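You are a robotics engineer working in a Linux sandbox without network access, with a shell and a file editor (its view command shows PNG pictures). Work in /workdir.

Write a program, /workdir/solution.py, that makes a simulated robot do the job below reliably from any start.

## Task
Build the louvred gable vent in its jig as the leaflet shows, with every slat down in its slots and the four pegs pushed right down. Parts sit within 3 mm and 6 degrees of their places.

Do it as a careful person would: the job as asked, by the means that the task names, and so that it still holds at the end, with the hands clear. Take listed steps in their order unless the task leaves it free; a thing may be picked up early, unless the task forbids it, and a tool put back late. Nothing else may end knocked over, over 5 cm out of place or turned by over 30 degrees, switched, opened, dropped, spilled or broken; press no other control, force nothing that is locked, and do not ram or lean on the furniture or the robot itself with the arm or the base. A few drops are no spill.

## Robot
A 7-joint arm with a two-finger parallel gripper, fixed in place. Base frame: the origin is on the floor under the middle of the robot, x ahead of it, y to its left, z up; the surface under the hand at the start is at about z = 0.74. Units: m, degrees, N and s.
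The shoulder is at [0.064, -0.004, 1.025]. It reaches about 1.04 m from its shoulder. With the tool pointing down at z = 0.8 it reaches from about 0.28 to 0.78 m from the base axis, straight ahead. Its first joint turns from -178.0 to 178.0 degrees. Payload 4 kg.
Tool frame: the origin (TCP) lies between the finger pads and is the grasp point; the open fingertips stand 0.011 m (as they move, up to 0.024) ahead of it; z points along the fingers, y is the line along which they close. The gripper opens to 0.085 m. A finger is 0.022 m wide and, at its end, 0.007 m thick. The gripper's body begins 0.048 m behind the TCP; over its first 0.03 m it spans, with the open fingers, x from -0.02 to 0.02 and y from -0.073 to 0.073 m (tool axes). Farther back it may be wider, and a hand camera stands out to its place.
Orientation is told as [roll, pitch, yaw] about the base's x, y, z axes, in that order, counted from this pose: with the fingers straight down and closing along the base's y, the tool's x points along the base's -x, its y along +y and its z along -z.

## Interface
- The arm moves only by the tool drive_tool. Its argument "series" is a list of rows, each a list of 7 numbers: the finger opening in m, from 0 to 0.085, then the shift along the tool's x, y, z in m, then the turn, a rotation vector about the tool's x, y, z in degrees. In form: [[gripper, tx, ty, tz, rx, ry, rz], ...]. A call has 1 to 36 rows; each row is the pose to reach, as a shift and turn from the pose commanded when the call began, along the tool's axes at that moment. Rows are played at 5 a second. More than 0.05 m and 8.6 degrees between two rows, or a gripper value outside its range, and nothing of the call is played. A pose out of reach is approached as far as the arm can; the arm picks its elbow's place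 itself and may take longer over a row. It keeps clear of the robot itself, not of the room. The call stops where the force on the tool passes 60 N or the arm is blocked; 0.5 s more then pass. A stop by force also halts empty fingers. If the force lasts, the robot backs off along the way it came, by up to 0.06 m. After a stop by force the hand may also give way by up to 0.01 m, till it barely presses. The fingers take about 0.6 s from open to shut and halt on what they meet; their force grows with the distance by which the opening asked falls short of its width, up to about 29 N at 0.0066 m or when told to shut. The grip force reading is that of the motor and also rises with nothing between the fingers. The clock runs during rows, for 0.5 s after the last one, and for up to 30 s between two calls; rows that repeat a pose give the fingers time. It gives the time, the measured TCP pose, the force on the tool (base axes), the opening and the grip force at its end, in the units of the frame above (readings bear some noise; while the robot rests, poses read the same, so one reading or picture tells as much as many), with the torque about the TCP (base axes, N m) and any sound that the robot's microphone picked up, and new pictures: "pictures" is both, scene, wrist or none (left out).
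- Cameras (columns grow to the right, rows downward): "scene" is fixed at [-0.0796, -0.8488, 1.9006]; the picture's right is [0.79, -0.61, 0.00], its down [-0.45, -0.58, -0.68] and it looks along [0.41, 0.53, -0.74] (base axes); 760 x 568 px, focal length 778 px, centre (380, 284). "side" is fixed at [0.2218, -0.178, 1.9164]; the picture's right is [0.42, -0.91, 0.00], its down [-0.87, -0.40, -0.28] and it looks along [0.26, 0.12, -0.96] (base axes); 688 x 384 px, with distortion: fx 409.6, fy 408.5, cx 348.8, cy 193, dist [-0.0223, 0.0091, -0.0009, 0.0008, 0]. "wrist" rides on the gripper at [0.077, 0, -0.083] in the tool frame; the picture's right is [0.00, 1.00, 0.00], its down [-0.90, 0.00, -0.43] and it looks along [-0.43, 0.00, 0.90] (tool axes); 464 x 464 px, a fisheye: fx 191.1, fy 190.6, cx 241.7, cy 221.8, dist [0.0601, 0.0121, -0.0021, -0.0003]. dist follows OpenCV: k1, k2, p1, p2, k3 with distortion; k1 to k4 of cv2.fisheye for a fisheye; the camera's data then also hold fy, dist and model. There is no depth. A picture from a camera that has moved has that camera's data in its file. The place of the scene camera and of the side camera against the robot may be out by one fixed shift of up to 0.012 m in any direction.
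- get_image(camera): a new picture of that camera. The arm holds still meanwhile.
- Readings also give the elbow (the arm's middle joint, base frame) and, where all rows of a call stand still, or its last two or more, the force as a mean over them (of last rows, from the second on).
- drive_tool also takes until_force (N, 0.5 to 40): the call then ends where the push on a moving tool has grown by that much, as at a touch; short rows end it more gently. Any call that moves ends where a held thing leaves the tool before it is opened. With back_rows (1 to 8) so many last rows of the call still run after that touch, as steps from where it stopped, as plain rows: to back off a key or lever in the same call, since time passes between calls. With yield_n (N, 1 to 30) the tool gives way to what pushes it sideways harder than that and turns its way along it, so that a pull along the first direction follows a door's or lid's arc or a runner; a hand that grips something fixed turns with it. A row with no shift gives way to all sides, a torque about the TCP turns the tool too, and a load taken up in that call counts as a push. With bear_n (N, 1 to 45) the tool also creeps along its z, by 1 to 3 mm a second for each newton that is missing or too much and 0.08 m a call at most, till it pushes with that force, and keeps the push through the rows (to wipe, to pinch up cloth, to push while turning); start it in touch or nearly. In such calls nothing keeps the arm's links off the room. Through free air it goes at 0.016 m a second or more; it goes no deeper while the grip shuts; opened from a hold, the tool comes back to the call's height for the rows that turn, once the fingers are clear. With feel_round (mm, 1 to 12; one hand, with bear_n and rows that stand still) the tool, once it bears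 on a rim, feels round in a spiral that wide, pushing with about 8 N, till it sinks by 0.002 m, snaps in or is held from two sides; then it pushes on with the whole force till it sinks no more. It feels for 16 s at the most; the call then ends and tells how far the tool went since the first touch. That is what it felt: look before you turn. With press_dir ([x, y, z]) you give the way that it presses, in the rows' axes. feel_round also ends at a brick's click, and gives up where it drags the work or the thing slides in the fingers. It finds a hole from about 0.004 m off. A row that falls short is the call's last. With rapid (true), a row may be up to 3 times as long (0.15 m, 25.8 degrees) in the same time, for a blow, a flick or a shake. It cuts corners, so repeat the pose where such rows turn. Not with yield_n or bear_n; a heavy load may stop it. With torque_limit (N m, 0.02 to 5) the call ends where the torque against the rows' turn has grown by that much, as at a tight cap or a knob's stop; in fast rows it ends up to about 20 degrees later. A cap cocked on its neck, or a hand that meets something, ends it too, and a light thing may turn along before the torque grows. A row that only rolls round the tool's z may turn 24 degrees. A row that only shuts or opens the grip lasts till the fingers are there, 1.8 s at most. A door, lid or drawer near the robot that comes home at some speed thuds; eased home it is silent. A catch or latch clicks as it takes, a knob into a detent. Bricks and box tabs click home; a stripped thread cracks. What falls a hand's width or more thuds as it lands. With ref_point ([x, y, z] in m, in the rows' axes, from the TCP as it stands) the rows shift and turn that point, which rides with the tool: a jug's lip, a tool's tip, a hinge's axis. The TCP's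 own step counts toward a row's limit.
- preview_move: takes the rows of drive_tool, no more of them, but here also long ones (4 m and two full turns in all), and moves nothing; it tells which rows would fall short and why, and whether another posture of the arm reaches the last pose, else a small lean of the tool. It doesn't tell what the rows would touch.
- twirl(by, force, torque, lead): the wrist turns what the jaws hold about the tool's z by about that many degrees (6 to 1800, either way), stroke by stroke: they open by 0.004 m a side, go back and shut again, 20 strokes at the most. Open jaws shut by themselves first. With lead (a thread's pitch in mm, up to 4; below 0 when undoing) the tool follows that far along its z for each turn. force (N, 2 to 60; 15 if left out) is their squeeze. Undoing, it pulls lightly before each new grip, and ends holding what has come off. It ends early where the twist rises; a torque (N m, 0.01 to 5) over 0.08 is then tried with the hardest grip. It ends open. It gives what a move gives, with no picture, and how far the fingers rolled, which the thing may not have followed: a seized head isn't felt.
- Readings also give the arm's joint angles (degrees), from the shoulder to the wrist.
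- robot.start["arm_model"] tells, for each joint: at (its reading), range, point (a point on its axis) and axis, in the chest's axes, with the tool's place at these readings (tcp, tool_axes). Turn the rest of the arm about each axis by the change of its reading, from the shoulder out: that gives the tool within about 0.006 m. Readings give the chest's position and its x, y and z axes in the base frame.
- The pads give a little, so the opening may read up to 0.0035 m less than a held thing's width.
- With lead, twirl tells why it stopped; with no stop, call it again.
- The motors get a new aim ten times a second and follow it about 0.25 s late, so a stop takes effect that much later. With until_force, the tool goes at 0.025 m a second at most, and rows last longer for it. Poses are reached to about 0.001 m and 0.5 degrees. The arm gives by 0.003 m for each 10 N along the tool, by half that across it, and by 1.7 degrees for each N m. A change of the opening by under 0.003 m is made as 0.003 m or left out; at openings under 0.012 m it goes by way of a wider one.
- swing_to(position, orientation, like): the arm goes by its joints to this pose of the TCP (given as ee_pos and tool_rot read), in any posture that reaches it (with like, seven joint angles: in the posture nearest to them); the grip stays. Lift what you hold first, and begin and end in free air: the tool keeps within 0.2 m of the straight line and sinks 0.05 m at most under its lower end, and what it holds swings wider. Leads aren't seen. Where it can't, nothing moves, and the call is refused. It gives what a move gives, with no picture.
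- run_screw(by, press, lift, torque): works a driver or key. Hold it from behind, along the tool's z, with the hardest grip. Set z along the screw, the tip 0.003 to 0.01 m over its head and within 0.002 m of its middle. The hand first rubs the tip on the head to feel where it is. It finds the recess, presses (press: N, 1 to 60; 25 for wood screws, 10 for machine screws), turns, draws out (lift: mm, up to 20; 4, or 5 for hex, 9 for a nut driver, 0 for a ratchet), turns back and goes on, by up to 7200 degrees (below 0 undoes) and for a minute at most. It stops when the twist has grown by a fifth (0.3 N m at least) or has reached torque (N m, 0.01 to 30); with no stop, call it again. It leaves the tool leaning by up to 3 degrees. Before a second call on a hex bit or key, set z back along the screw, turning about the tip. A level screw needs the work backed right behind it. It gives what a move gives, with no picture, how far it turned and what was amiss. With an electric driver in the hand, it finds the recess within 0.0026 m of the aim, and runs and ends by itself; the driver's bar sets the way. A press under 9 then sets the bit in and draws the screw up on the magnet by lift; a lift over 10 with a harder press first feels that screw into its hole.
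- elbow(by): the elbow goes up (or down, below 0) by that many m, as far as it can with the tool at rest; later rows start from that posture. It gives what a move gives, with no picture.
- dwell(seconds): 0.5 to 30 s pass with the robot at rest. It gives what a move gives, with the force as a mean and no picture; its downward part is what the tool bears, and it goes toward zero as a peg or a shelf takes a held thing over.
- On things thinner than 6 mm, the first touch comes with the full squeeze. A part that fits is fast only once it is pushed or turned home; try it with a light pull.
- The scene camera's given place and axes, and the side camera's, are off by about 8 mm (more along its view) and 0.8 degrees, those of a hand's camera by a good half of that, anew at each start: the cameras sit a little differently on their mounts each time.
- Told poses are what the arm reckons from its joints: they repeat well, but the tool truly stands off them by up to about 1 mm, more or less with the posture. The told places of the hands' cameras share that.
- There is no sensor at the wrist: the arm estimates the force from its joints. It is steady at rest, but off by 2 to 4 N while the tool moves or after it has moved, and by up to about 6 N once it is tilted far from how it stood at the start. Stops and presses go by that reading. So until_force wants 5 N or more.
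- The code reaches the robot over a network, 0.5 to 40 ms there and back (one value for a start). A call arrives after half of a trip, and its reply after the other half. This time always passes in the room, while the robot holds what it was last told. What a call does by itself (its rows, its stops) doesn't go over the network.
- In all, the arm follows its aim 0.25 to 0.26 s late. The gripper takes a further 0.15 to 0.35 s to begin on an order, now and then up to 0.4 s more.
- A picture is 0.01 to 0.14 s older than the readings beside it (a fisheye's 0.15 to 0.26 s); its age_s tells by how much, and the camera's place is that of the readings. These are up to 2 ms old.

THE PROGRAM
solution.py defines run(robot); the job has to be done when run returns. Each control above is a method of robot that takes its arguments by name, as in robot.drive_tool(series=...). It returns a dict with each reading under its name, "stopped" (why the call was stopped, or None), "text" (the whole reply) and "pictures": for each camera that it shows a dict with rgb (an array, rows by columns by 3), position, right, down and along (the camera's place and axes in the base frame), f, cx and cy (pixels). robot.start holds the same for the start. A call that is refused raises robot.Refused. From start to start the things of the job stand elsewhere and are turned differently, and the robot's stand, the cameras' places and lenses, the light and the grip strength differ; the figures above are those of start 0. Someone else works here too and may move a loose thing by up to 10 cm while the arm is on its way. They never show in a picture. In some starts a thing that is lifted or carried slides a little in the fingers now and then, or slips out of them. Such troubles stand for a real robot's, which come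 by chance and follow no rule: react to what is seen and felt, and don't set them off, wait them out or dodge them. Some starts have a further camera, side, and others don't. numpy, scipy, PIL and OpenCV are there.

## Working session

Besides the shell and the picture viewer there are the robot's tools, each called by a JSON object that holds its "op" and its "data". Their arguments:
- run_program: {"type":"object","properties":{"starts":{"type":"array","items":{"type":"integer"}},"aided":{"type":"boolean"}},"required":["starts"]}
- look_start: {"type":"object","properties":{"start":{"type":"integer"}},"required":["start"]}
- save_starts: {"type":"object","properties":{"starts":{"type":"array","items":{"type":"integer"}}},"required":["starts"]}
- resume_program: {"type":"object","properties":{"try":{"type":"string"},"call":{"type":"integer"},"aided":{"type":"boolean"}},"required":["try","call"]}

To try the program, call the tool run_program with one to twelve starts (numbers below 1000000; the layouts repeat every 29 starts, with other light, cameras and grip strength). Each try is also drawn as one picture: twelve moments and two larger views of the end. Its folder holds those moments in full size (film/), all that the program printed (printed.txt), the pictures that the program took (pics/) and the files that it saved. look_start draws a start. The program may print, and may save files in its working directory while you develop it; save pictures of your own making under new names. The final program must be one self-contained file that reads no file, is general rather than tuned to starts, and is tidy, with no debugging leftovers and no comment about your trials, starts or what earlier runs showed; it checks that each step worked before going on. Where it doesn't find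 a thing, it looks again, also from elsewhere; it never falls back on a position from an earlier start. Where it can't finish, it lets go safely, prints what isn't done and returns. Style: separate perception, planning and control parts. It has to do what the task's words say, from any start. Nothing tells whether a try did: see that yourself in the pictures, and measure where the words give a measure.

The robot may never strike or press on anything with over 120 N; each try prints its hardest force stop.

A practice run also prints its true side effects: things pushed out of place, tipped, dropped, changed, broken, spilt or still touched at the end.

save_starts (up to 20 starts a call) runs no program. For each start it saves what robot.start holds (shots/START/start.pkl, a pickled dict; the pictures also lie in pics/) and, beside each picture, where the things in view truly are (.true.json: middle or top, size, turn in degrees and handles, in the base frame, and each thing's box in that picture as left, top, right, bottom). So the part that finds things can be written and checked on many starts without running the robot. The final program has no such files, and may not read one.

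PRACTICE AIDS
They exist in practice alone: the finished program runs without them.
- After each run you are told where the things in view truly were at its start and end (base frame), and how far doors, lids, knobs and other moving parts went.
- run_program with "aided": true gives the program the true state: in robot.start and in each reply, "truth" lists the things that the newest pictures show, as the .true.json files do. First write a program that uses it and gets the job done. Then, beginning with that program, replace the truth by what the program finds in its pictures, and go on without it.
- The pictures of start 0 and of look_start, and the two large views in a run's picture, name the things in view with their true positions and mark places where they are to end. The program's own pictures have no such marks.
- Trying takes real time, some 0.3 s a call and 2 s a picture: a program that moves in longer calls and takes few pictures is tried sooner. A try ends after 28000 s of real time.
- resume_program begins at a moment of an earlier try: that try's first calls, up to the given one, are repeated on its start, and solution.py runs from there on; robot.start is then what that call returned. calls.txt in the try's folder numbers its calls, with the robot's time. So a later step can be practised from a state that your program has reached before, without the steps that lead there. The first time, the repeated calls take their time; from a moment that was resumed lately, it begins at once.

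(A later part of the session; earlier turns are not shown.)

```bash
cd /workdir/src; cat 30_planning.py 35_plans.py
```

```text
# ----------------------------------------------------------------------------------------------
# Planning
# ----------------------------------------------------------------------------------------------

WIDE = 0.085            # the widest opening
RELEASE = 0.007         # how much the fingers open to let go of a part


class Kinematics:
    """The arm's joints and poses, for postures with the elbow straight up."""

    def __init__(self, start):
        model, chest = start["arm_model"], np.array(start["chest position"])
        self.at, self.limits = np.array(model["at"]), np.array(model["range"])
        self.points, self.axes = np.array(model["point"]) + chest, unit(np.array(model["axis"]))
        self.tool = pose_from_axes(np.array(model["tcp"]) + chest, *model["tool_axes"])
        links = self.links(np.zeros(7))
        upright = np.array([apply(link, point) for link, point in zip(links, self.points)])
        self.upright_tool = links[-1] @ self.tool
        self.shoulder = np.array([*upright[0, :2], upright[1, 2]])
        self.upper_arm, self.forearm = upright[3, 2] - upright[1, 2], upright[5, 2] - upright[3, 2]
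        self.hand, self.offset = self.upright_tool[2, 3] - upright[5, 2], upright[5, 1] - upright[0, 1]

    def links(self, joints):
        motions = [turn_about(axis * change, point)
                   for axis, point, change in zip(self.axes, self.points, joints - self.at)]
        return list(itertools.accumulate(motions, np.matmul))

    def pose(self, joints):
        return self.links(joints)[-1] @ self.tool

    def joints(self, pose):
        """The joint angles for a tool pose, or None if it isn't well within reach."""
        wrist = apply(pose, -self.hand * Z) - self.shoulder
        out = np.sqrt(max(wrist[0] ** 2 + wrist[1] ** 2 - self.offset ** 2, 1e-6))
        bend = (out ** 2 + wrist[2] ** 2 - self.upper_arm ** 2 - self.forearm ** 2) / (2 * self.upper_arm * self.forearm)
        if abs(bend) >= 1:
            return None
        elbow = np.arccos(bend)
        swing = heading(wrist) - heading((out, self.offset))
        lean = np.degrees(np.arctan2(out, wrist[2])
                          - np.arctan2(self.forearm * np.sin(elbow), self.upper_arm + self.forearm * bend))
        rest = inverse(turn(swing * Z) @ turn((lean + np.degrees(elbow)) * Y)) @ pose @ inverse(self.upright_tool)
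        fifth, sixth, seventh = Rotation.from_matrix(rest[:3, :3]).as_euler("ZYZ", degrees=True)
        joints = np.array([swing, lean, 0, np.degrees(elbow), -fifth, sixth, -seventh])
        room = np.minimum(joints - self.limits[:, 0], self.limits[:, 1] - joints)
        return joints if (room > (5, 5, 0, 3, 45, 5, 8)).all() and joints[3] > 15 and sixth > 10 else None

    def strain(self, pose):
        """How awkward a pose is for the arm: 0 if easy, infinite if out of reach."""
        joints = self.joints(pose)
        if joints is None:
            return np.inf
        return max(0, 30 - joints[3]) / 20 + max(0, 25 - joints[5]) / 15 + max(0, abs(joints[6]) - 140) / 25


def hand_at(pose, opening):
    return Body(hand_shape(round(opening, 3)), pose)


def raised(pose, by):
    return shift(z=by) @ pose


def route(kinematics, start, goal, opening, load, obstacles, margin=0.02):
    """Tool poses that lead up from the start, over everything, and down to the goal; or None."""
    def movers(pose):
        return [hand_at(pose, opening)] + ([Body(load.shape, pose @ load.pose)] if load else [])

    def short_of(pose, height):
        return max(0.0, height - min(body.lowest for body in movers(pose)))

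    def free(pose):
        return (kinematics.joints(pose) is not None
                and all(clearance(body, obstacles, 2 * margin) > margin for body in movers(pose)))

    def lifted(pose, height):
        """The joints for the pose lifted to a height, and drawn in towards the arm as far as that needs."""
        inward, rise = unit((kinematics.shoulder - pose[:3, 3]) * [1, 1, 0]), short_of(pose, height)
        for pull in np.arange(0, rise / 2 + 0.011, 0.005):
            joints = kinematics.joints(shift(*pull * inward + rise * Z) @ pose)
            if joints is not None:
                return joints
        return None

    for height in TABLE_Z + np.array([0.115, 0.15, 0.19, 0.24, 0.3, 0.36, 0.1, 0.085, 0.07, 0.05]):
        first, last = lifted(start, height), lifted(goal, height)
        if first is None or last is None:
            continue
        count = 2 + int(np.max(np.abs(last - first) / [2.5, 2.5, 5, 4, 6, 6, 6]))
        poses = [kinematics.pose(joints) for joints in np.linspace(first, last, count)]
        poses = [raised(pose, short_of(pose, height - 0.02)) for pose in poses]
        if all(free(pose) for pose in poses):
            return [pose for pose in poses if min(distance_between(pose, end) + angle_between(pose, end) * MM
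                                                  for end in (start, goal)) > 0.004] + [goal]
    return None


def fingers_at(point, pitch, opening, corner=0.0):
    """The tool pose with the fingertips at a point, or with their lower corner there.

    The fingers close along y. The camera is towards x, and they point that way by the pitch.
    """
    return shift(*point) @ turn(-pitch * Y) @ turn(180 * X) @ shift(corner * (pitch > 0), 0, -fingertip(opening))


def viewpoint(position, bearing, pitch=0.0):
    """The tool pose that puts the camera at a position, on the side of the tool given by a bearing."""
    attitude = turn(bearing * Z) @ turn(-pitch * Y) @ turn(180 * X)
    return shift(*position) @ attitude @ shift(*-CAMERA_MOUNT[:3, 3])


class Seat:
    """Where a part belongs: midway between two anchors on bodies that are already in the jig."""

    def __init__(self, label, shape, anchors, lips=(), secure=16, up=Z):
        self.label, self.shape, self.anchors, self.up = label, shape, anchors, up
        self.lips = np.multiply(lips, MM)       # how far out the part is where it may catch
        self.secure = secure * MM               # how far out it may be let go
        self.travel = max(self.lips, default=0.0)

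    @property
    def pose(self):
        first, second = (apply(body.pose, np.multiply(point, MM)) for body, point in self.anchors)
        along = unit(second - first)
        across = unit(np.cross(self.up, along))
        return pose_from_axes((first + second) / 2, along, across, np.cross(along, across))

    def backed_out(self, pose, by):
        return shift(*by * self.up) @ pose


class Parking(Seat):
    """A seat for a part that is to rest as a body rests, on the table or in its holder."""

    def __init__(self, body):
        lips = [(body.holder.highest - body.lowest) / MM] if body.holder else []
        super().__init__("parking place", body.shape, (), lips)
        self.body = body

    @property
    def pose(self):
        return self.body.pose


def seats(bench):
    """The seats in the leaflet's order; each is worked out once the parts before it are in."""
    jig, back = bench.jig, bench.seated[0]
    yield Seat("front jamb", FRONT_JAMB, [(jig, (x, -JAMB_Y, BOARD + 25)) for x in (-164, 164)], [13.7], 3.5)
    front = bench.seated[-1]
    for number, x in enumerate(SLOT_XS, 1):
        anchors = [(jamb, x * X + 1.5 * SLOT_UP) for jamb in (front, back)]
        yield Seat(f"slat {number}", SLAT, anchors, [62], 45, jig.pose[:3, :3] @ SLOT_UP)
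    for number, x in enumerate((RAIL_X, -RAIL_X), 1):
        yield Seat(f"rail {number}", RAIL, [(jamb, x * X) for jamb in (front, back)], [50, 25], 3.5)
    rails = bench.seated[-1], bench.seated[-2]
    for number, y in enumerate((JAMB_Y, -JAMB_Y), 1):
        yield Seat(f"cover strip {number}", STRIP, [(rail, (y, 0, 32.5)) for rail in rails])
    for number, (strip, x) in enumerate(itertools.product(bench.seated[-2:], (RAIL_X, -RAIL_X)), 1):
        yield Seat(f"peg {number}", PEG, [(strip, (x + step, 0, -15)) for step in (-1, 1)], [60], 45)


# Ways to hold each part: what they cost, the attitudes in which it rests, the best pitch of the tool,
# depths of the fingertips below its top and offsets along it (mm, the best first).
SIDES, OFFSETS = [ON_SIDE, inverse(ON_SIDE)], (0, -20, 20, -40, 40, -70, 70)
GRIPS = {FRONT_JAMB: [(0, [UPRIGHT, ABOUT], 20, (30, 22), OFFSETS),
                      (2, SIDES + [ABOUT @ side for side in SIDES], 35, (20, 14), OFFSETS),
                      (2, HALF_TURNS[2:], 35, (30, 22), OFFSETS)],
         RAIL: [(0, [UPRIGHT], 10, (20, 16, 13), OFFSETS[:5]),
                (2, SIDES, 35, (20, 14), OFFSETS[:5]),
                (2, HALF_TURNS[2:3], 35, (28, 20), OFFSETS[:5])],
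         STRIP: [(0, [UPRIGHT], 5, (13.5,), (0, 30, -30, -60, 60)),
                 (2, [ON_SIDE], 35, (24, 16), OFFSETS)],
         SLAT: [(0, [UPRIGHT], 0, (20, 16), OFFSETS[:5]),
                (2, [ON_SIDE], 0, (7,), OFFSETS[:5])],
         PEG: [(0, [UPRIGHT], 0, (17.5,), (0,)),
               (2, [ON_END], 50, (11,), (-25, -15)),
               (4, [ON_END, inverse(ON_END)], 20, (11,), (0, -20, 20))]}
SYMMETRIES = {FRONT_JAMB: HALF_TURNS[:1], RAIL: HALF_TURNS[:2], STRIP: HALF_TURNS, SLAT: HALF_TURNS,
              PEG: [turn(angle * Z) for angle in range(0, 360, 15)]}


class Hold(collections.namedtuple("Hold", "cost pose width out")):
    """A tool pose in a part's frame by which it can be held, with the shift that takes the fingers off it."""

    def clear_of(self, pose):
        """The tool pose just off a part at a pose."""
        return pose @ self.pose @ shift(*self.out)


Grasp = collections.namedtuple("Grasp", "cost hold taken opening seated short")
Move = collections.namedtuple("Move", "part grasp seat")
Push = collections.namedtuple("Push", "part cost opening start way")


@functools.lru_cache(maxsize=None)
def holds(shape):
    """All holds of a shape, the best first."""
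    found = []
    for extra, attitudes, best_pitch, depths, offsets in GRIPS[shape]:
        for attitude, pitch, depth, along in itertools.product(attitudes, range(0, 61, 5), depths, offsets):
            _, width, height = np.ptp(apply(attitude, shape.corners), axis=0)
            tips = (along * MM, 0, height / 2 - depth * MM + 0.0115 * np.sin(np.radians(pitch)))
            tool = fingers_at(tips, pitch, width)
            cost = extra + abs(pitch - best_pitch) / 25 + abs(along - offsets[0]) / 40 + (depths[0] - depth) / 8
            if abs(pitch - best_pitch) <= 45 and clearance(hand_at(tool, width + 0.01), [Body(shape, attitude)]) > 0.004:
                found.append(Hold(cost, inverse(attitude) @ tool, width, max(40, depth + 24) * MM * tool[2, :3]))
    return sorted(found, key=lambda hold: hold.cost)


def pose_cost(kinematics, pose, opening, obstacles, *ways):
    """How awkward and how tight it is for the hand to be at a pose, and to go some ways from it."""
    if pose[2, 2] > -0.25 or hand_at(pose, opening).lowest < TABLE_Z + 0.0005:
        return np.inf
    poses = [pose] + [shift(*share * way) @ pose for way in ways for share in (1, 0.3)]
    strain, room = max(kinematics.strain(pose) for pose in poses), 0.006
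    for pose in poses if strain < np.inf else ():
        room = clearance(hand_at(pose, opening), obstacles, room)
        if room < 0.001:
            return np.inf
    return strain + (0.006 - room) / 0.003


def cheapest(options, cost):
    """The cheapest of (extra cost, option) pairs, as (whole cost, option)."""
    best = np.inf, None
    for extra, option in sorted(options, key=lambda pair: pair[0]):
        if extra < best[0]:
            best = min(best, (extra + cost(*option), option), key=lambda pair: pair[0])
    return best


def plan_taking(kinematics, part, hold, obstacles):
    """How best to take a part by a hold, as (cost, (spin of the part, opening))."""
    def cost(spin, opening):
        pose = part.pose @ spin @ hold.pose
        return pose_cost(kinematics, pose, opening, obstacles, pose[:3, :3] @ hold.out)

    return cheapest([((0.01 - slack) * 100, (spin, hold.width + 2 * slack))
                     for spin in SYMMETRIES[part.shape] for slack in (0.01, 0.007, 0.004)], cost)


def plan_seating(kinematics, seat, hold, obstacles):
    """How best to seat a part by a hold, as (cost, (spin of the part, how far short it is let go))."""
    def cost(spin, short):
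        pose = seat.backed_out(goal @ spin @ hold.pose, short)
        return pose_cost(kinematics, pose, hold.width + RELEASE, obstacles,
                         (seat.travel + 0.025 - short) * seat.up, pose[:3, :3] @ hold.out)

    goal, shorts = seat.pose, (0, 0.01, 0.02, 0.03, 0.042) if seat.secure > 0.042 else (0,)
    return cheapest([(short * 50, (spin, short)) for spin in SYMMETRIES[seat.shape] for short in shorts], cost)


def plan_grasp(kinematics, part, seat, obstacles, choices=None, limit=np.inf):
    """The best grasp that serves both to take a part and to seat it; or None."""
    best = None
    for hold in holds(part.shape) if choices is None else choices:
        if hold.cost >= limit:
            break
        take, taken = plan_taking(kinematics, part, hold, obstacles)
        if hold.cost + take < limit:
            put, seated = plan_seating(kinematics, seat, hold, obstacles)
            if hold.cost + take + put < limit and route(
                    kinematics, raised(part.pose @ taken[0] @ hold.pose, 0.03),
                    seat.backed_out(seat.pose @ seated[0] @ hold.pose, seat.travel + 0.025),
                    hold.width, Body(part.shape, inverse(hold.pose)), obstacles):
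                best = Grasp(hold.cost + take + put, hold, *taken, *seated)
                limit = best.cost
    return best


def usable_holds(plan, kinematics, target, obstacles):
    """The holds for which there is a plan to take a part, or to seat one."""
    return [hold for hold in holds(target.shape) if plan(kinematics, target, hold, obstacles)[0] < np.inf]


def plan_direct(kinematics, bench, parts, seat):
    """The best move that brings one of some parts into a seat; or None."""
    moves = [Move(part, plan_grasp(kinematics, part, seat, bench.bodies(part)), seat) for part in parts]
    return min((move for move in moves if move.grasp), key=lambda move: move.grasp.cost, default=None)


def parking_places(bench, part):
    """Bodies that rest as a part might be parked, on spots that other parts have left."""
    attitudes = [ON_END] if part.shape is PEG else [ON_END, inverse(ON_END)]
    bodies = [resting(part.shape, turn(bearing * Z) @ attitude, x=along)
              for along in (0, -80, 80) for bearing in range(0, 360, 45) for attitude in attitudes]
    places = [place for spot in bench.vacated if part.shape is not PEG for place in placed([resting(part.shape)], spot.footing)]
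    places += [place for spot in bench.vacated[:3] for place in placed(bodies, spot.footing)]
    return [place for place in places if clearance(place, bench.bodies(part)) > 0.015]


def plan_parking(kinematics, bench, part, wanted, seat):
    """A move that parks a part, so that then the wanted one, which may be the same, can go to a seat; or None."""
    rest, best, limit = bench.bodies(part, wanted), None, np.inf
    for_taking = usable_holds(plan_taking, kinematics, part, bench.bodies(part))
    for_seating = for_taking and usable_holds(plan_seating, kinematics, seat, rest)
    for place in parking_places(bench, part):
        first = plan_grasp(kinematics, part, Parking(place), bench.bodies(part), for_taking, limit)
        after = (place, seat, rest) if part is wanted else (wanted, seat, rest + [place])
        second = first and plan_grasp(kinematics, *after, for_seating, limit - first.cost)
        if second and route(kinematics, first.hold.clear_of(place.pose @ first.seated),
                            second.hold.clear_of(after[0].pose @ second.taken), second.opening, None, rest + [place]):
            best, limit = Move(part, first, Parking(place)), first.cost + second.cost - 0.5
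    return best


def plan_stroke(kinematics, part, way, obstacles):
    """The easiest push with the fingertips that shifts a part a way along the table; or None."""
    frame, pushes = shift(*part.centre[:2], part.lowest) @ turn(heading(-way) * Z), []
    breadth = np.ptp(apply(inverse(frame) @ part.pose, part.shape.corners)[:, 1])
    spread = float(np.clip(breadth - 0.03, 0, WIDE))
    stances = [(bearing, 0, opening) for bearing in (0, 180) for opening in (spread, 0)] + [(90, 0, 0), (-90, 0, 0)]
    if part.highest - part.lowest < 0.02:
        stances += [(bearing, pitch, spread) for bearing in (0, 180) for pitch in (25, 35, 45, 55)]
    for bearing, pitch, opening in stances:
        start = frame @ turn(bearing * Z) @ fingers_at((0, 0, 0.003), pitch, opening, 0.0115)
        while clearance(hand_at(start, opening), [part]) < 0.006:
            start = shift(*-0.002 * unit(way)) @ start
        cost = pose_cost(kinematics, start, opening, obstacles, 0.05 * Z, way, 0.8 * way, 0.55 * way)
        pushes.append(Push(part, cost + pitch / 50 + (opening < spread) + 20 * np.linalg.norm(way), opening, start, way))
    return min((push for push in pushes if push.cost < np.inf), key=lambda push: push.cost, default=None)


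def plan_push(kinematics, bench, part, seat):
    """A push that brings a lying part to where it is easier to take for a seat; or None."""
    def awkwardness(body):
        usable = usable_holds(plan_taking, kinematics, body, obstacles)
        grasp = plan_grasp(kinematics, body, seat, obstacles, usable)
        return grasp.cost if grasp else 8 + 20 / len(usable) if usable else np.inf

    obstacles, best, limit = bench.bodies(part), None, np.inf
    along, present = unit(part.pose[:3, np.argmax(part.shape.size)] * [1, 1, 0]), awkwardness(part)
    for direction in along, -along, np.cross(Z, along), np.cross(along, Z):
        costs = [present]
        for length in np.arange(0.02, 0.26, 0.02):
            moved = Body(part.shape, shift(*length * direction) @ part.pose)
            push = plan_stroke(kinematics, part, length * direction, obstacles)
            if not push or push.cost > limit or clearance(moved, obstacles) < -0.002 or not bench.is_table(moved.centre):
                break
            costs.append(awkwardness(moved))
            if max(costs[-2:]) < min(present, limit - push.cost):
                best, limit = push, push.cost + max(costs[-2:])
    return best


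def plans_for(kinematics, bench, seat):
    """Moves and pushes that lead towards filling a seat, or None for each that fails; the best first."""
    parts = bench.parts(seat.shape)
    for some in [part for part in parts if part.astray], [part for part in parts if not part.astray]:
        yield plan_direct(kinematics, bench, some, seat)
        yield from (plan_parking(kinematics, bench, part, part, seat) for part in some)
    yield from (plan_push(kinematics, bench, part, seat) for part in parts if part.highest - part.lowest < 0.06)
    for wanted, part in itertools.product(parts, bench.parts(RAIL) + bench.parts(STRIP)):
        if part is not wanted and clearance(part, [wanted], 0.2) < 0.15:
            yield plan_parking(kinematics, bench, part, wanted, seat)


def plan_press(kinematics, seat, obstacles, tool):
    """The tool pose, turned little from a given one, with shut fingertips on a seated part; or None."""
    tops = [seat.pose @ spin @ fingers_at(seat.shape.high * Z, pitch, 0.0, 0.01)
            for spin in SYMMETRIES[seat.shape] for pitch in range(0, 46, 5)]
    options = [(angle_between(top, tool) / 60 + (1 + top[:3, 2] @ seat.up) * 10, (top,))
               for top in tops if top[:3, 2] @ seat.up < 0]
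    cost, option = cheapest(options, lambda top: pose_cost(kinematics, top, 0.0, obstacles, 0.06 * seat.up))
    return option[0] if cost < np.inf else None


def plan_view(kinematics, position, bearing=None):
    """An easy tool pose with the camera near a position, leaning outwards as far as needed; or None."""
    outward = unit((position - kinematics.shoulder) * [1, 1, 0])
    options = []
    for pitch, back, swing in itertools.product((0, 10, 20, 30), (0, 0.04, 0.08, 0.14, -0.05), (0, -20, 20, -45, 45)):
        facing = swing + (heading(outward) if bearing is None else bearing)
        pose = viewpoint(position - back * outward, facing, pitch)
        options.append((2 * kinematics.strain(pose) + pitch / 30 + abs(back) / 0.05 + abs(swing) / 30, pose))
    cost, pose = min(options, key=lambda option: option[0])
    return pose if cost < np.inf else None


def wiggle(seat, goal, start, end, reach=0.0012):
    """Tool poses that work a part inwards from one depth to another, shaking it to all sides."""
    frame, poses = seat.pose, []
    spin = 0 if seat.shape is PEG else 0.7 * np.degrees(reach / seat.shape.high[0])
    for row, share in enumerate(np.linspace(0, 1, 34)):
        size = min(1, 3 * share, 8 * (1 - share))
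        x, y, angle = size * np.sin(row * np.array([0.55, 0.95, 0.7]))
        offset = frame @ shift(reach * x, reach * y) @ turn(spin * angle * Z) @ inverse(frame)
        poses.append(seat.backed_out(offset @ goal, start + share * (end - start)))
    return poses
```

```bash
cd /workdir/src; cat 25_finding.py
```

```text
def views_of(views, bodies, count):
    """The views in which some bodies show largest."""
    sizes = [int((view.silhouette(bodies) & view.area).sum()) for view in views]
    return [views[k] for k in np.argsort(sizes)[::-1][:count] if sizes[k] > 100]


def credit(views, bodies, others):
    """How well the views bear out a group of bodies, by edges and by colour: 0 to 1."""
    edges = np.mean([edge_support(views, body, [*bodies, *others]) for body in bodies])
    return float(edges * colour_support(views, bodies[0], [*bodies[1:], *others]))


def settle(views, group, frame, others):
    """A group of bodies fitted to the views from a rough frame, as (credit, bodies)."""
    bodies = placed(group, frame)
    fit(views, [Unknown(body, body.freedom) for body in bodies], bodies, others, (3, 2, 1.5, 1))
    bodies[0].holder = group[0].holder
    room = clearance(bodies[0], [other for other in others if other is not group[0].holder], 0.01)
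    return credit(views, bodies, others) * np.interp(room, (-0.005, -0.002), (0, 1)), bodies


def onto_colour(views, group, frame):
    """The frame nearby in which a group of bodies covers the most of its colour."""
    def moved(step):
        return frame @ shift(*step[:2]) @ turn(step[2] * Z)

    colour = group[0].shape.colour
    return moved(climb(lambda step: overlap(views, placed(group, moved(step)), colour), (0.008, 0.004, 2), 2))


def find_group(views, group, middle, radius, others, tries=6):
    """The likeliest place of a group of bodies on the table, as (credit, bodies)."""
    main, found = group[0], [(0.0, [])]
    size = np.ptp(apply(main.pose, main.shape.corners), axis=0)[:2]
    plan = PlaneMap(views, main.shape.colour, TABLE_Z + main.highest, middle, radius, min(0.004, size.min() / 5))
    frames = [on_table(x, y, angle + 90 * (size[1] > size[0]))
              for x, y, angle in plan.rectangles(size.max(), size.min(), 5 * tries)]
    frames = [frame for frame in frames if clearance(placed(group, frame)[0], others, 0.01) > -0.005]
    turns = {SLAT_RACK: range(0, 360, 45), STRIP: [0], SLAT: [0]}.get(main.shape, [0, 180])
    for frame in frames[:tries]:
        near = views_of(views, placed(group, frame), 3)
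        for angle in turns if near else ():
            start = frame @ turn(angle * Z)
            found += [settle(near, group, rough, others) for rough in (start, onto_colour(near, group, start))]
        if max(score for score, _ in found) > 0.7:
            break
    return max(found, key=lambda result: result[0])


class Relief:
    """A map of how high the table and some bodies reach about a place."""

    def __init__(self, bodies, place):
        self.middle, heights = place[:2, 3], np.full((600, 600), TABLE_Z, np.float32)
        pieces = [piece for body in bodies if body.shape is not LEAFLET
                  for piece in apply(body.pose, body.shape.pieces)]
        for piece in sorted(pieces, key=lambda corners: corners[:, 2].max()):
            cv2.fillConvexPoly(heights, cv2.convexHull(self.cells(piece)), piece[:, 2].max())
        self.heights = cv2.erode(heights, np.ones((5, 5), np.uint8)).T

    def cells(self, points):
        return np.clip(np.round((points[..., :2] - self.middle) / 0.002) + 300, 0, 599).astype(np.int32)

    def room(self, shape, poses):
        """How far above the relief a shape is, in each of many poses."""
        spans = [np.linspace(-half, half, 7 if half == shape.high.max() else 2) for half in shape.high - 0.002]
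        points = np.array(list(itertools.product(*spans))) @ poses[:, :3, :3].transpose(0, 2, 1) + poses[:, None, :3, 3]
        return np.min(points[..., 2] - 0.002 - self.heights[tuple(self.cells(points).T)].T, axis=1)


def landings(dice, shape, last, spread, count):
    """Random poses in which a part may come to rest after it has fallen from a pose."""
    leans = dice.normal(size=(2, count)) * (dice.random(count) < 0.6)
    yaw, pitch, roll = dice.uniform(-180, 180, count), 12 * leans[0], 25 * leans[1] + dice.choice([0, 90, -90], count)
    if shape is PEG:
        pitch, roll = pitch + dice.choice([0, 45, 90, 90], count), 0 * roll
    else:
        yaw = np.where(dice.random(count) < 0.2, yaw, dice.normal(heading(last[:3, 0]), 14, count))
    poses = np.tile(np.eye(4), (count, 1, 1))
    poses[:, :3, :3] = Rotation.from_euler("ZYX", np.column_stack([yaw, pitch, roll]), degrees=True).as_matrix()
    poses[:, :2, 3] = dice.normal(last[:2, 3], spread, (count, 2))
    poses[:, 2, 3] = TABLE_Z + np.abs(poses[:, 2, :3]) @ shape.high + np.maximum(dice.normal(0, 0.03, count), 0)
    return poses


def on_colour(views, shape, poses):
    """Those of many poses in which the views show the shape's colour along its length; at least one."""
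    axis, colour, wrong = np.argmax(shape.size), "brown" if shape is PEG else shape.colour, 0
    points = poses[:, None, :3, 3] + np.array([[-0.7], [0], [0.7]]) * shape.high[axis] * poses[:, None, :3, axis]
    for view in views:
        level = cv2.dilate(np.maximum(view.colours[colour], 1 - view.area), np.ones((5, 5), np.uint8))
        wrong = wrong + np.sum(1 - level[view.cells(view.pixels(points))], axis=1)
    return poses[wrong <= max(0.4 * len(views), wrong.min())]


def rough_poses(views, part, spread, others):
    """A few distinct poses in which a fallen part would account for the strange edges in the views."""
    def rate(poses, tolerance):
        batches = np.array_split(poses, 1 + len(poses) // 1000)
        found, sought = np.hstack([sum(field.hits(shape, batch, tolerance) for field in fields) for batch in batches])
        return found / (sought + 15) * np.interp(relief.room(shape, poses), (-0.008, -0.001), (0, 1))

    shape, dice, fields = part.shape, np.random.default_rng(0), [EdgeField(view, others) for view in views]
    relief = Relief([body for body in others if body is not part.holder], part.lost_at)
    poses = landings(dice, shape, part.lost_at, spread, int(spread * 2e6))
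    poses[:, 2, 3] -= np.minimum(relief.room(shape, poses), 0)
    levers = np.maximum(np.hypot(np.roll(shape.high, 1), np.roll(shape.high, 2)), 0.03)
    scales = MM * np.r_[np.where(shape.size == shape.size.max(), 3, 1), 1 / levers]
    for keep, size in (1500, 4), (600, 3), (300, 2), (200, 1.5):
        poses = on_colour(views, shape, poses)
        poses = poses[np.argsort(-rate(poses, size))[:keep]]
        scores = rate(poses, size)
        for _ in range(30):
            steps = dice.normal(size=(len(poses), 6)) * scales * size * (dice.random((len(poses), 6)) < 0.5)
            motions = np.tile(np.eye(4), (len(poses), 1, 1))
            motions[:, :3, :3], motions[:, :3, 3] = Rotation.from_rotvec(steps[:, 3:]).as_matrix(), steps[:, :3]
            tried = rate(poses @ motions, size)
            poses[tried > scores], scores = (poses @ motions)[tried > scores], np.maximum(scores, tried)
        poses = poses[np.argsort(-scores)]
    distinct = []
    for pose in poses:
        if all(cKDTree(apply(other, shape.corners)).query(apply(pose, shape.corners))[0].max() > 0.008
               for other in distinct):
            distinct.append(pose)
    return distinct[:8]


def laid_level(shape, pose, relief):
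    """A body that rests square on the relief, as near to a pose as it can."""
    pose = pose @ turn(heading(pose[2]) * Z) if shape is PEG else pose
    axis = np.argmax(np.abs(pose[2, :3]))
    pose = turn_about(np.degrees(np.cross(pose[:3, axis] * np.sign(pose[2, axis]), Z)), pose[:3, 3]) @ pose
    return Body(shape, shift(z=-relief.room(shape, pose[None])[0]) @ pose)


def find_fallen(views, part, spread, others):
    """A part that has come to rest anyhow about where it went missing, as (credit, bodies)."""
    shape, relief, found = part.shape, Relief(others, part.lost_at), []
    flips = {FRONT_JAMB: HALF_TURNS, RAIL: HALF_TURNS[::2], PEG: HALF_TURNS[::2]}.get(shape, [UPRIGHT])
    for pose, flip in itertools.product(rough_poses(views, part, spread, others), flips):
        leaning = Body(shape, pose @ flip, LEANING)
        if part.holder and clearance(leaning, [part.holder]) < -0.002:
            leaning.holder = part.holder
        near = views_of(views, [leaning], 4)
        score, (leaning,) = settle(near, [leaning], UPRIGHT, others)
        leaning.freedom = RELEASED
        found += [(0.9 * score, [leaning]), settle(near, [laid_level(shape, leaning.pose, relief)], UPRIGHT, others)]
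    return max(found, key=lambda result: result[0])


def find_part(views, part, middle, radius, others):
    """A single part, as (credit, bodies): where it last stood, standing elsewhere, or fallen."""
    near = views_of(views, [part], 4)
    found = [settle(near, [part], shift(*step * part.pose[:3, 0]), others) for step in (0, -0.007, 0.007)]
    if max(score for score, _ in found) < 0.65 and part.shape not in SMALL:
        found.append(find_group(views, [resting(part.shape)], middle, radius, others))
    if max(score for score, _ in found) < 0.8 and part.lost_at is not None:
        found.append(find_fallen(views, part, radius / 6, others))
    return max(found, key=lambda result: result[0])


def align_jig(views, frame, eye=None):
    """The jig and its jamb, moved from a rough frame onto their colours; with them the eye."""
    def score(step):
        bodies[:] = placed(JIG_GROUP, frame @ shift(*step[:2]) @ turn(step[2] * Z))
        if eye:
            eye.pose = shift(*step[3:]) @ CAMERA_MOUNT
        return overlap(views, bodies, "wood") + overlap(views, bodies[1:], "red")

    bodies = []
    climb(score, (0.008, 0.008, 2) + (0.008,) * (3 if eye else 0))
    return bodies


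def find_jig(views, middle, radius):
    """The rough frame of the jig, from the red jamb that stands on its board; or None."""
    best, found = 0.75, None
    for x, y, angle in PlaneMap(views, "red", TABLE_Z + 0.055, middle, radius, 0.004).rectangles(0.328, 0.024, 6):
        for frame in (on_table(x, y, angle + flip) @ shift(y=-JAMB_Y * MM) for flip in (0, 180)):
            near = views_of(views, placed(JIG_GROUP, frame), 2)
            jig, jamb = align_jig(near, frame)
            score = np.sqrt(colour_support(near, jig, [jamb]) * colour_support(near, jamb))
            if score > best:
                best, found = score, jig.pose
    return found


def calibrate(views, frame, eye):
    """Fits the jig, its jamb and the camera's place on the hand to views from several sides."""
    bodies = align_jig(views[:3], frame, eye)
    unknowns = [Unknown(body, LYING) for body in bodies] + [Unknown(eye, MOUNTED, expected=CAMERA_MOUNT)]
    fit(views[:3], unknowns, bodies, windows=(5, 4, 3, 2, 1.5))
    fit(views, unknowns, bodies, windows=(3, 2, 1.5))
    fit(views, unknowns + [slack_of(view) for view in views], bodies, windows=(1.5, 1, 1, 0.8, 0.8))
    return bodies


def find_leaflet(views, jig):
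    """The leaflet that leans behind the jig, from its outline."""
    rows = LEAFLET.samples[(LEAFLET.samples[:, 2] > 0) & (LEAFLET.samples[:, 5] == 0)][::3]
    sides = np.equal.outer(rows[:, 12], np.unique(rows[:, 12]))
    grid = list(itertools.product(np.arange(-0.2, 0.2, 0.012), np.arange(0.1, 0.28, 0.008)))
    poses = np.array([[jig.pose @ shift(x, y) @ turn(angle * Z) @ LEAFLET_LEAN for x, y in grid]
                      for angle in range(-18, 19, 2)])
    found, sought = np.zeros((2, *poses.shape[:2], sides.shape[1]))
    for view in views:
        grey = cv2.GaussianBlur(view.logs.mean(axis=2), (0, 0), 1.5)
        slopes = np.dstack([cv2.Sobel(grey, cv2.CV_32F, *order) / 8 for order in ((1, 0), (0, 1))])
        for k, batch in enumerate(poses):
            pixels, ahead = (view.pixels(np.einsum("nij,kj->nki", batch[:, :3, :3], local) + batch[:, None, :3, 3])
                             for local in (rows[:, :3], rows[:, :3] + MM * rows[:, 3:6]))
            normals = unit(ahead - pixels)[..., ::-1] * [-1, 1]
            across = np.abs(np.sum(view.look_up(slopes, pixels) * normals, axis=-1))
            inside = view.look_up(view.area, pixels, cv2.INTER_NEAREST).astype(float)
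            found[k] += (inside * across / (across + 0.02)) @ sides
            sought[k] += inside @ sides
    scores = np.prod(found / (sought + 2) + 0.1, axis=-1)
    return Body(LEAFLET, poses[np.unravel_index(scores.argmax(), scores.shape)])


def in_hand(view, part, hold, others):
    """A part that the fingers have just shut on, as a held body; the pads centre and square it."""
    error = inverse(view.tool) @ part.pose @ hold
    pose = shift(error[0, 3], 0, error[2, 3]) @ turn(rotation_vector(error)[1] * Y) @ inverse(hold)
    held = Body(part.shape, pose, held=True)
    if part.shape not in SMALL:
        fit([view], [Unknown(held, PINCHED)], [held], others, (3, 2, 1.5, 1, 1))
    return held


def locate_held(view, held, others):
    """Fits a held part, which may have slid down or swivelled between the pads."""
    def attempt(drop, pitch):
        start = shift(*-drop * view.tool[2, :3] * [1, 0, 1]) @ turn_about(pitch * Y, pad) @ held.pose
        body = Body(held.shape, start, held=True)
        fit([view], [Unknown(body, SLIDDEN, pivot=pad, expected=held.pose)], [body], others, (4, 3, 2, 1.5, 1))
        return edge_support([view], body, others) - drop - abs(pitch) / 500, body.pose

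    pad = (0, 0, fingertip(view.opening) - 0.008)
    starts = itertools.product((0, 0.006, 0.012), (0, -2, 2, -4.5, 4.5, -8, 8))
    held.pose = max((attempt(*start) for start in starts), key=lambda found: found[0])[1]


class Bench:
    """What is known about the things on the table."""

    SUPPORT = {SLAT_RACK: 0.6, PEG_BLOCK: 0.65, SLAT: 0.55, PEG: 0.4}   # needed for things with faint edges

    def __init__(self):
        self.jig = None
        self.fixtures, self.seated, self.loose = [], [], []
        self.missing = [placed(group, on_table(0, 0, 0)) for group in KIT]      # as they last stood
        self.vacated = []       # the parts that have been taken off the table, as they stood

    def bodies(self, *without):
        return [body for body in self.fixtures + self.seated + self.loose if body not in without]

    def parts(self, shape):
        return [body for body in self.loose if body.shape is shape]

    def is_table(self, point):
        """Whether a point lies amid the places where things have stood, and so on the table."""
        corners = [apply(body.pose, body.shape.corners) for body in self.bodies() + self.vacated]
        hull = cv2.convexHull(np.vstack(corners)[:, :2].astype(np.float32))
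        return cv2.pointPolygonTest(hull, (float(point[0]), float(point[1])), False) >= 0

    def near(self, middle):
        return [body for body in self.loose if np.linalg.norm((body.centre - middle)[:2]) < 0.15]

    def group_of(self, body):
        return [body] + [other for other in self.loose if other.holder is body]

    def pick(self, part):
        self.loose.remove(part)
        if not part.holder and not part.astray:
            self.vacated.append(Body(part.shape, part.pose))

    def stray(self, part, pose, there):
        """Takes in a part that has left the hand untimely at a pose; one that isn't there is to be looked for."""
        part.astray, part.lost_at = True, pose
        if there:
            self.loose.append(part)
        else:
            self.missing.append([part])

    def find_jig(self, views, close, frame, eye):
        """Takes in the jig and the leaflet, if the close views bear the jig out."""
        jig, jamb = calibrate(close, frame, eye)
        if credit(close, [jig, jamb], []) > 0.55:
            self.jig, self.seated = jig, [jamb]
            self.fixtures = [jig, find_leaflet(views + close, jig)]
        return self.jig is not None

    def confirm(self, views, body):
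        """Fits a loose body afresh; tells whether it still is where it was."""
        fitted = Body(body.shape, body.pose)
        fit(views, [Unknown(fitted, body.freedom)], [fitted], self.bodies(body), (3, 2, 1.5, 1, 1))
        there = edge_support(views, fitted, self.bodies(body)) > self.SUPPORT.get(body.shape, 0.75)
        if there:
            motion = fitted.pose @ inverse(body.pose)
            for member in self.group_of(body):
                member.pose = motion @ member.pose
        return there

    def review(self, views, middle):
        """Counts the loose bodies about a place as missing, unless the views bear them out."""
        for body in self.near(middle):
            if body in self.loose and not self.confirm(views, body):
                group, body.lost_at = self.group_of(body), body.pose
                self.loose = [other for other in self.loose if other not in group]
                self.missing.append(group)

    def search(self, views, middle, radius, needed):
        """Looks for all that is missing, and takes in what has the needed credit; tells whether that is all."""
        for group in list(self.missing):
            main = group[0]
            if main.shape in PARTS:
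                score, bodies = find_part(views, main, middle, radius, self.bodies())
            else:
                score, bodies = find_group(views, placed(group, inverse(main.footing)), middle, radius, self.bodies())
            if score > needed:
                bodies[0].astray = main.astray
                for body in bodies[1:]:
                    body.holder = bodies[0]
                self.loose += bodies
                self.missing.remove(group)
        return not self.missing

    def sight(self, view, subject, spread):
        """Fits a held or released part together with the work in the jig; tells its support."""
        unknowns = [Unknown(subject, spread), slack_of(view, 0.0005)] + [Unknown(body, SEATED) for body in self.seated]
        fit([view], unknowns, [subject, self.jig, *self.seated], self.loose, (4, 3, 2, 1.5, 1, 1), 0.35)
        return edge_support([view], subject, self.bodies())
```

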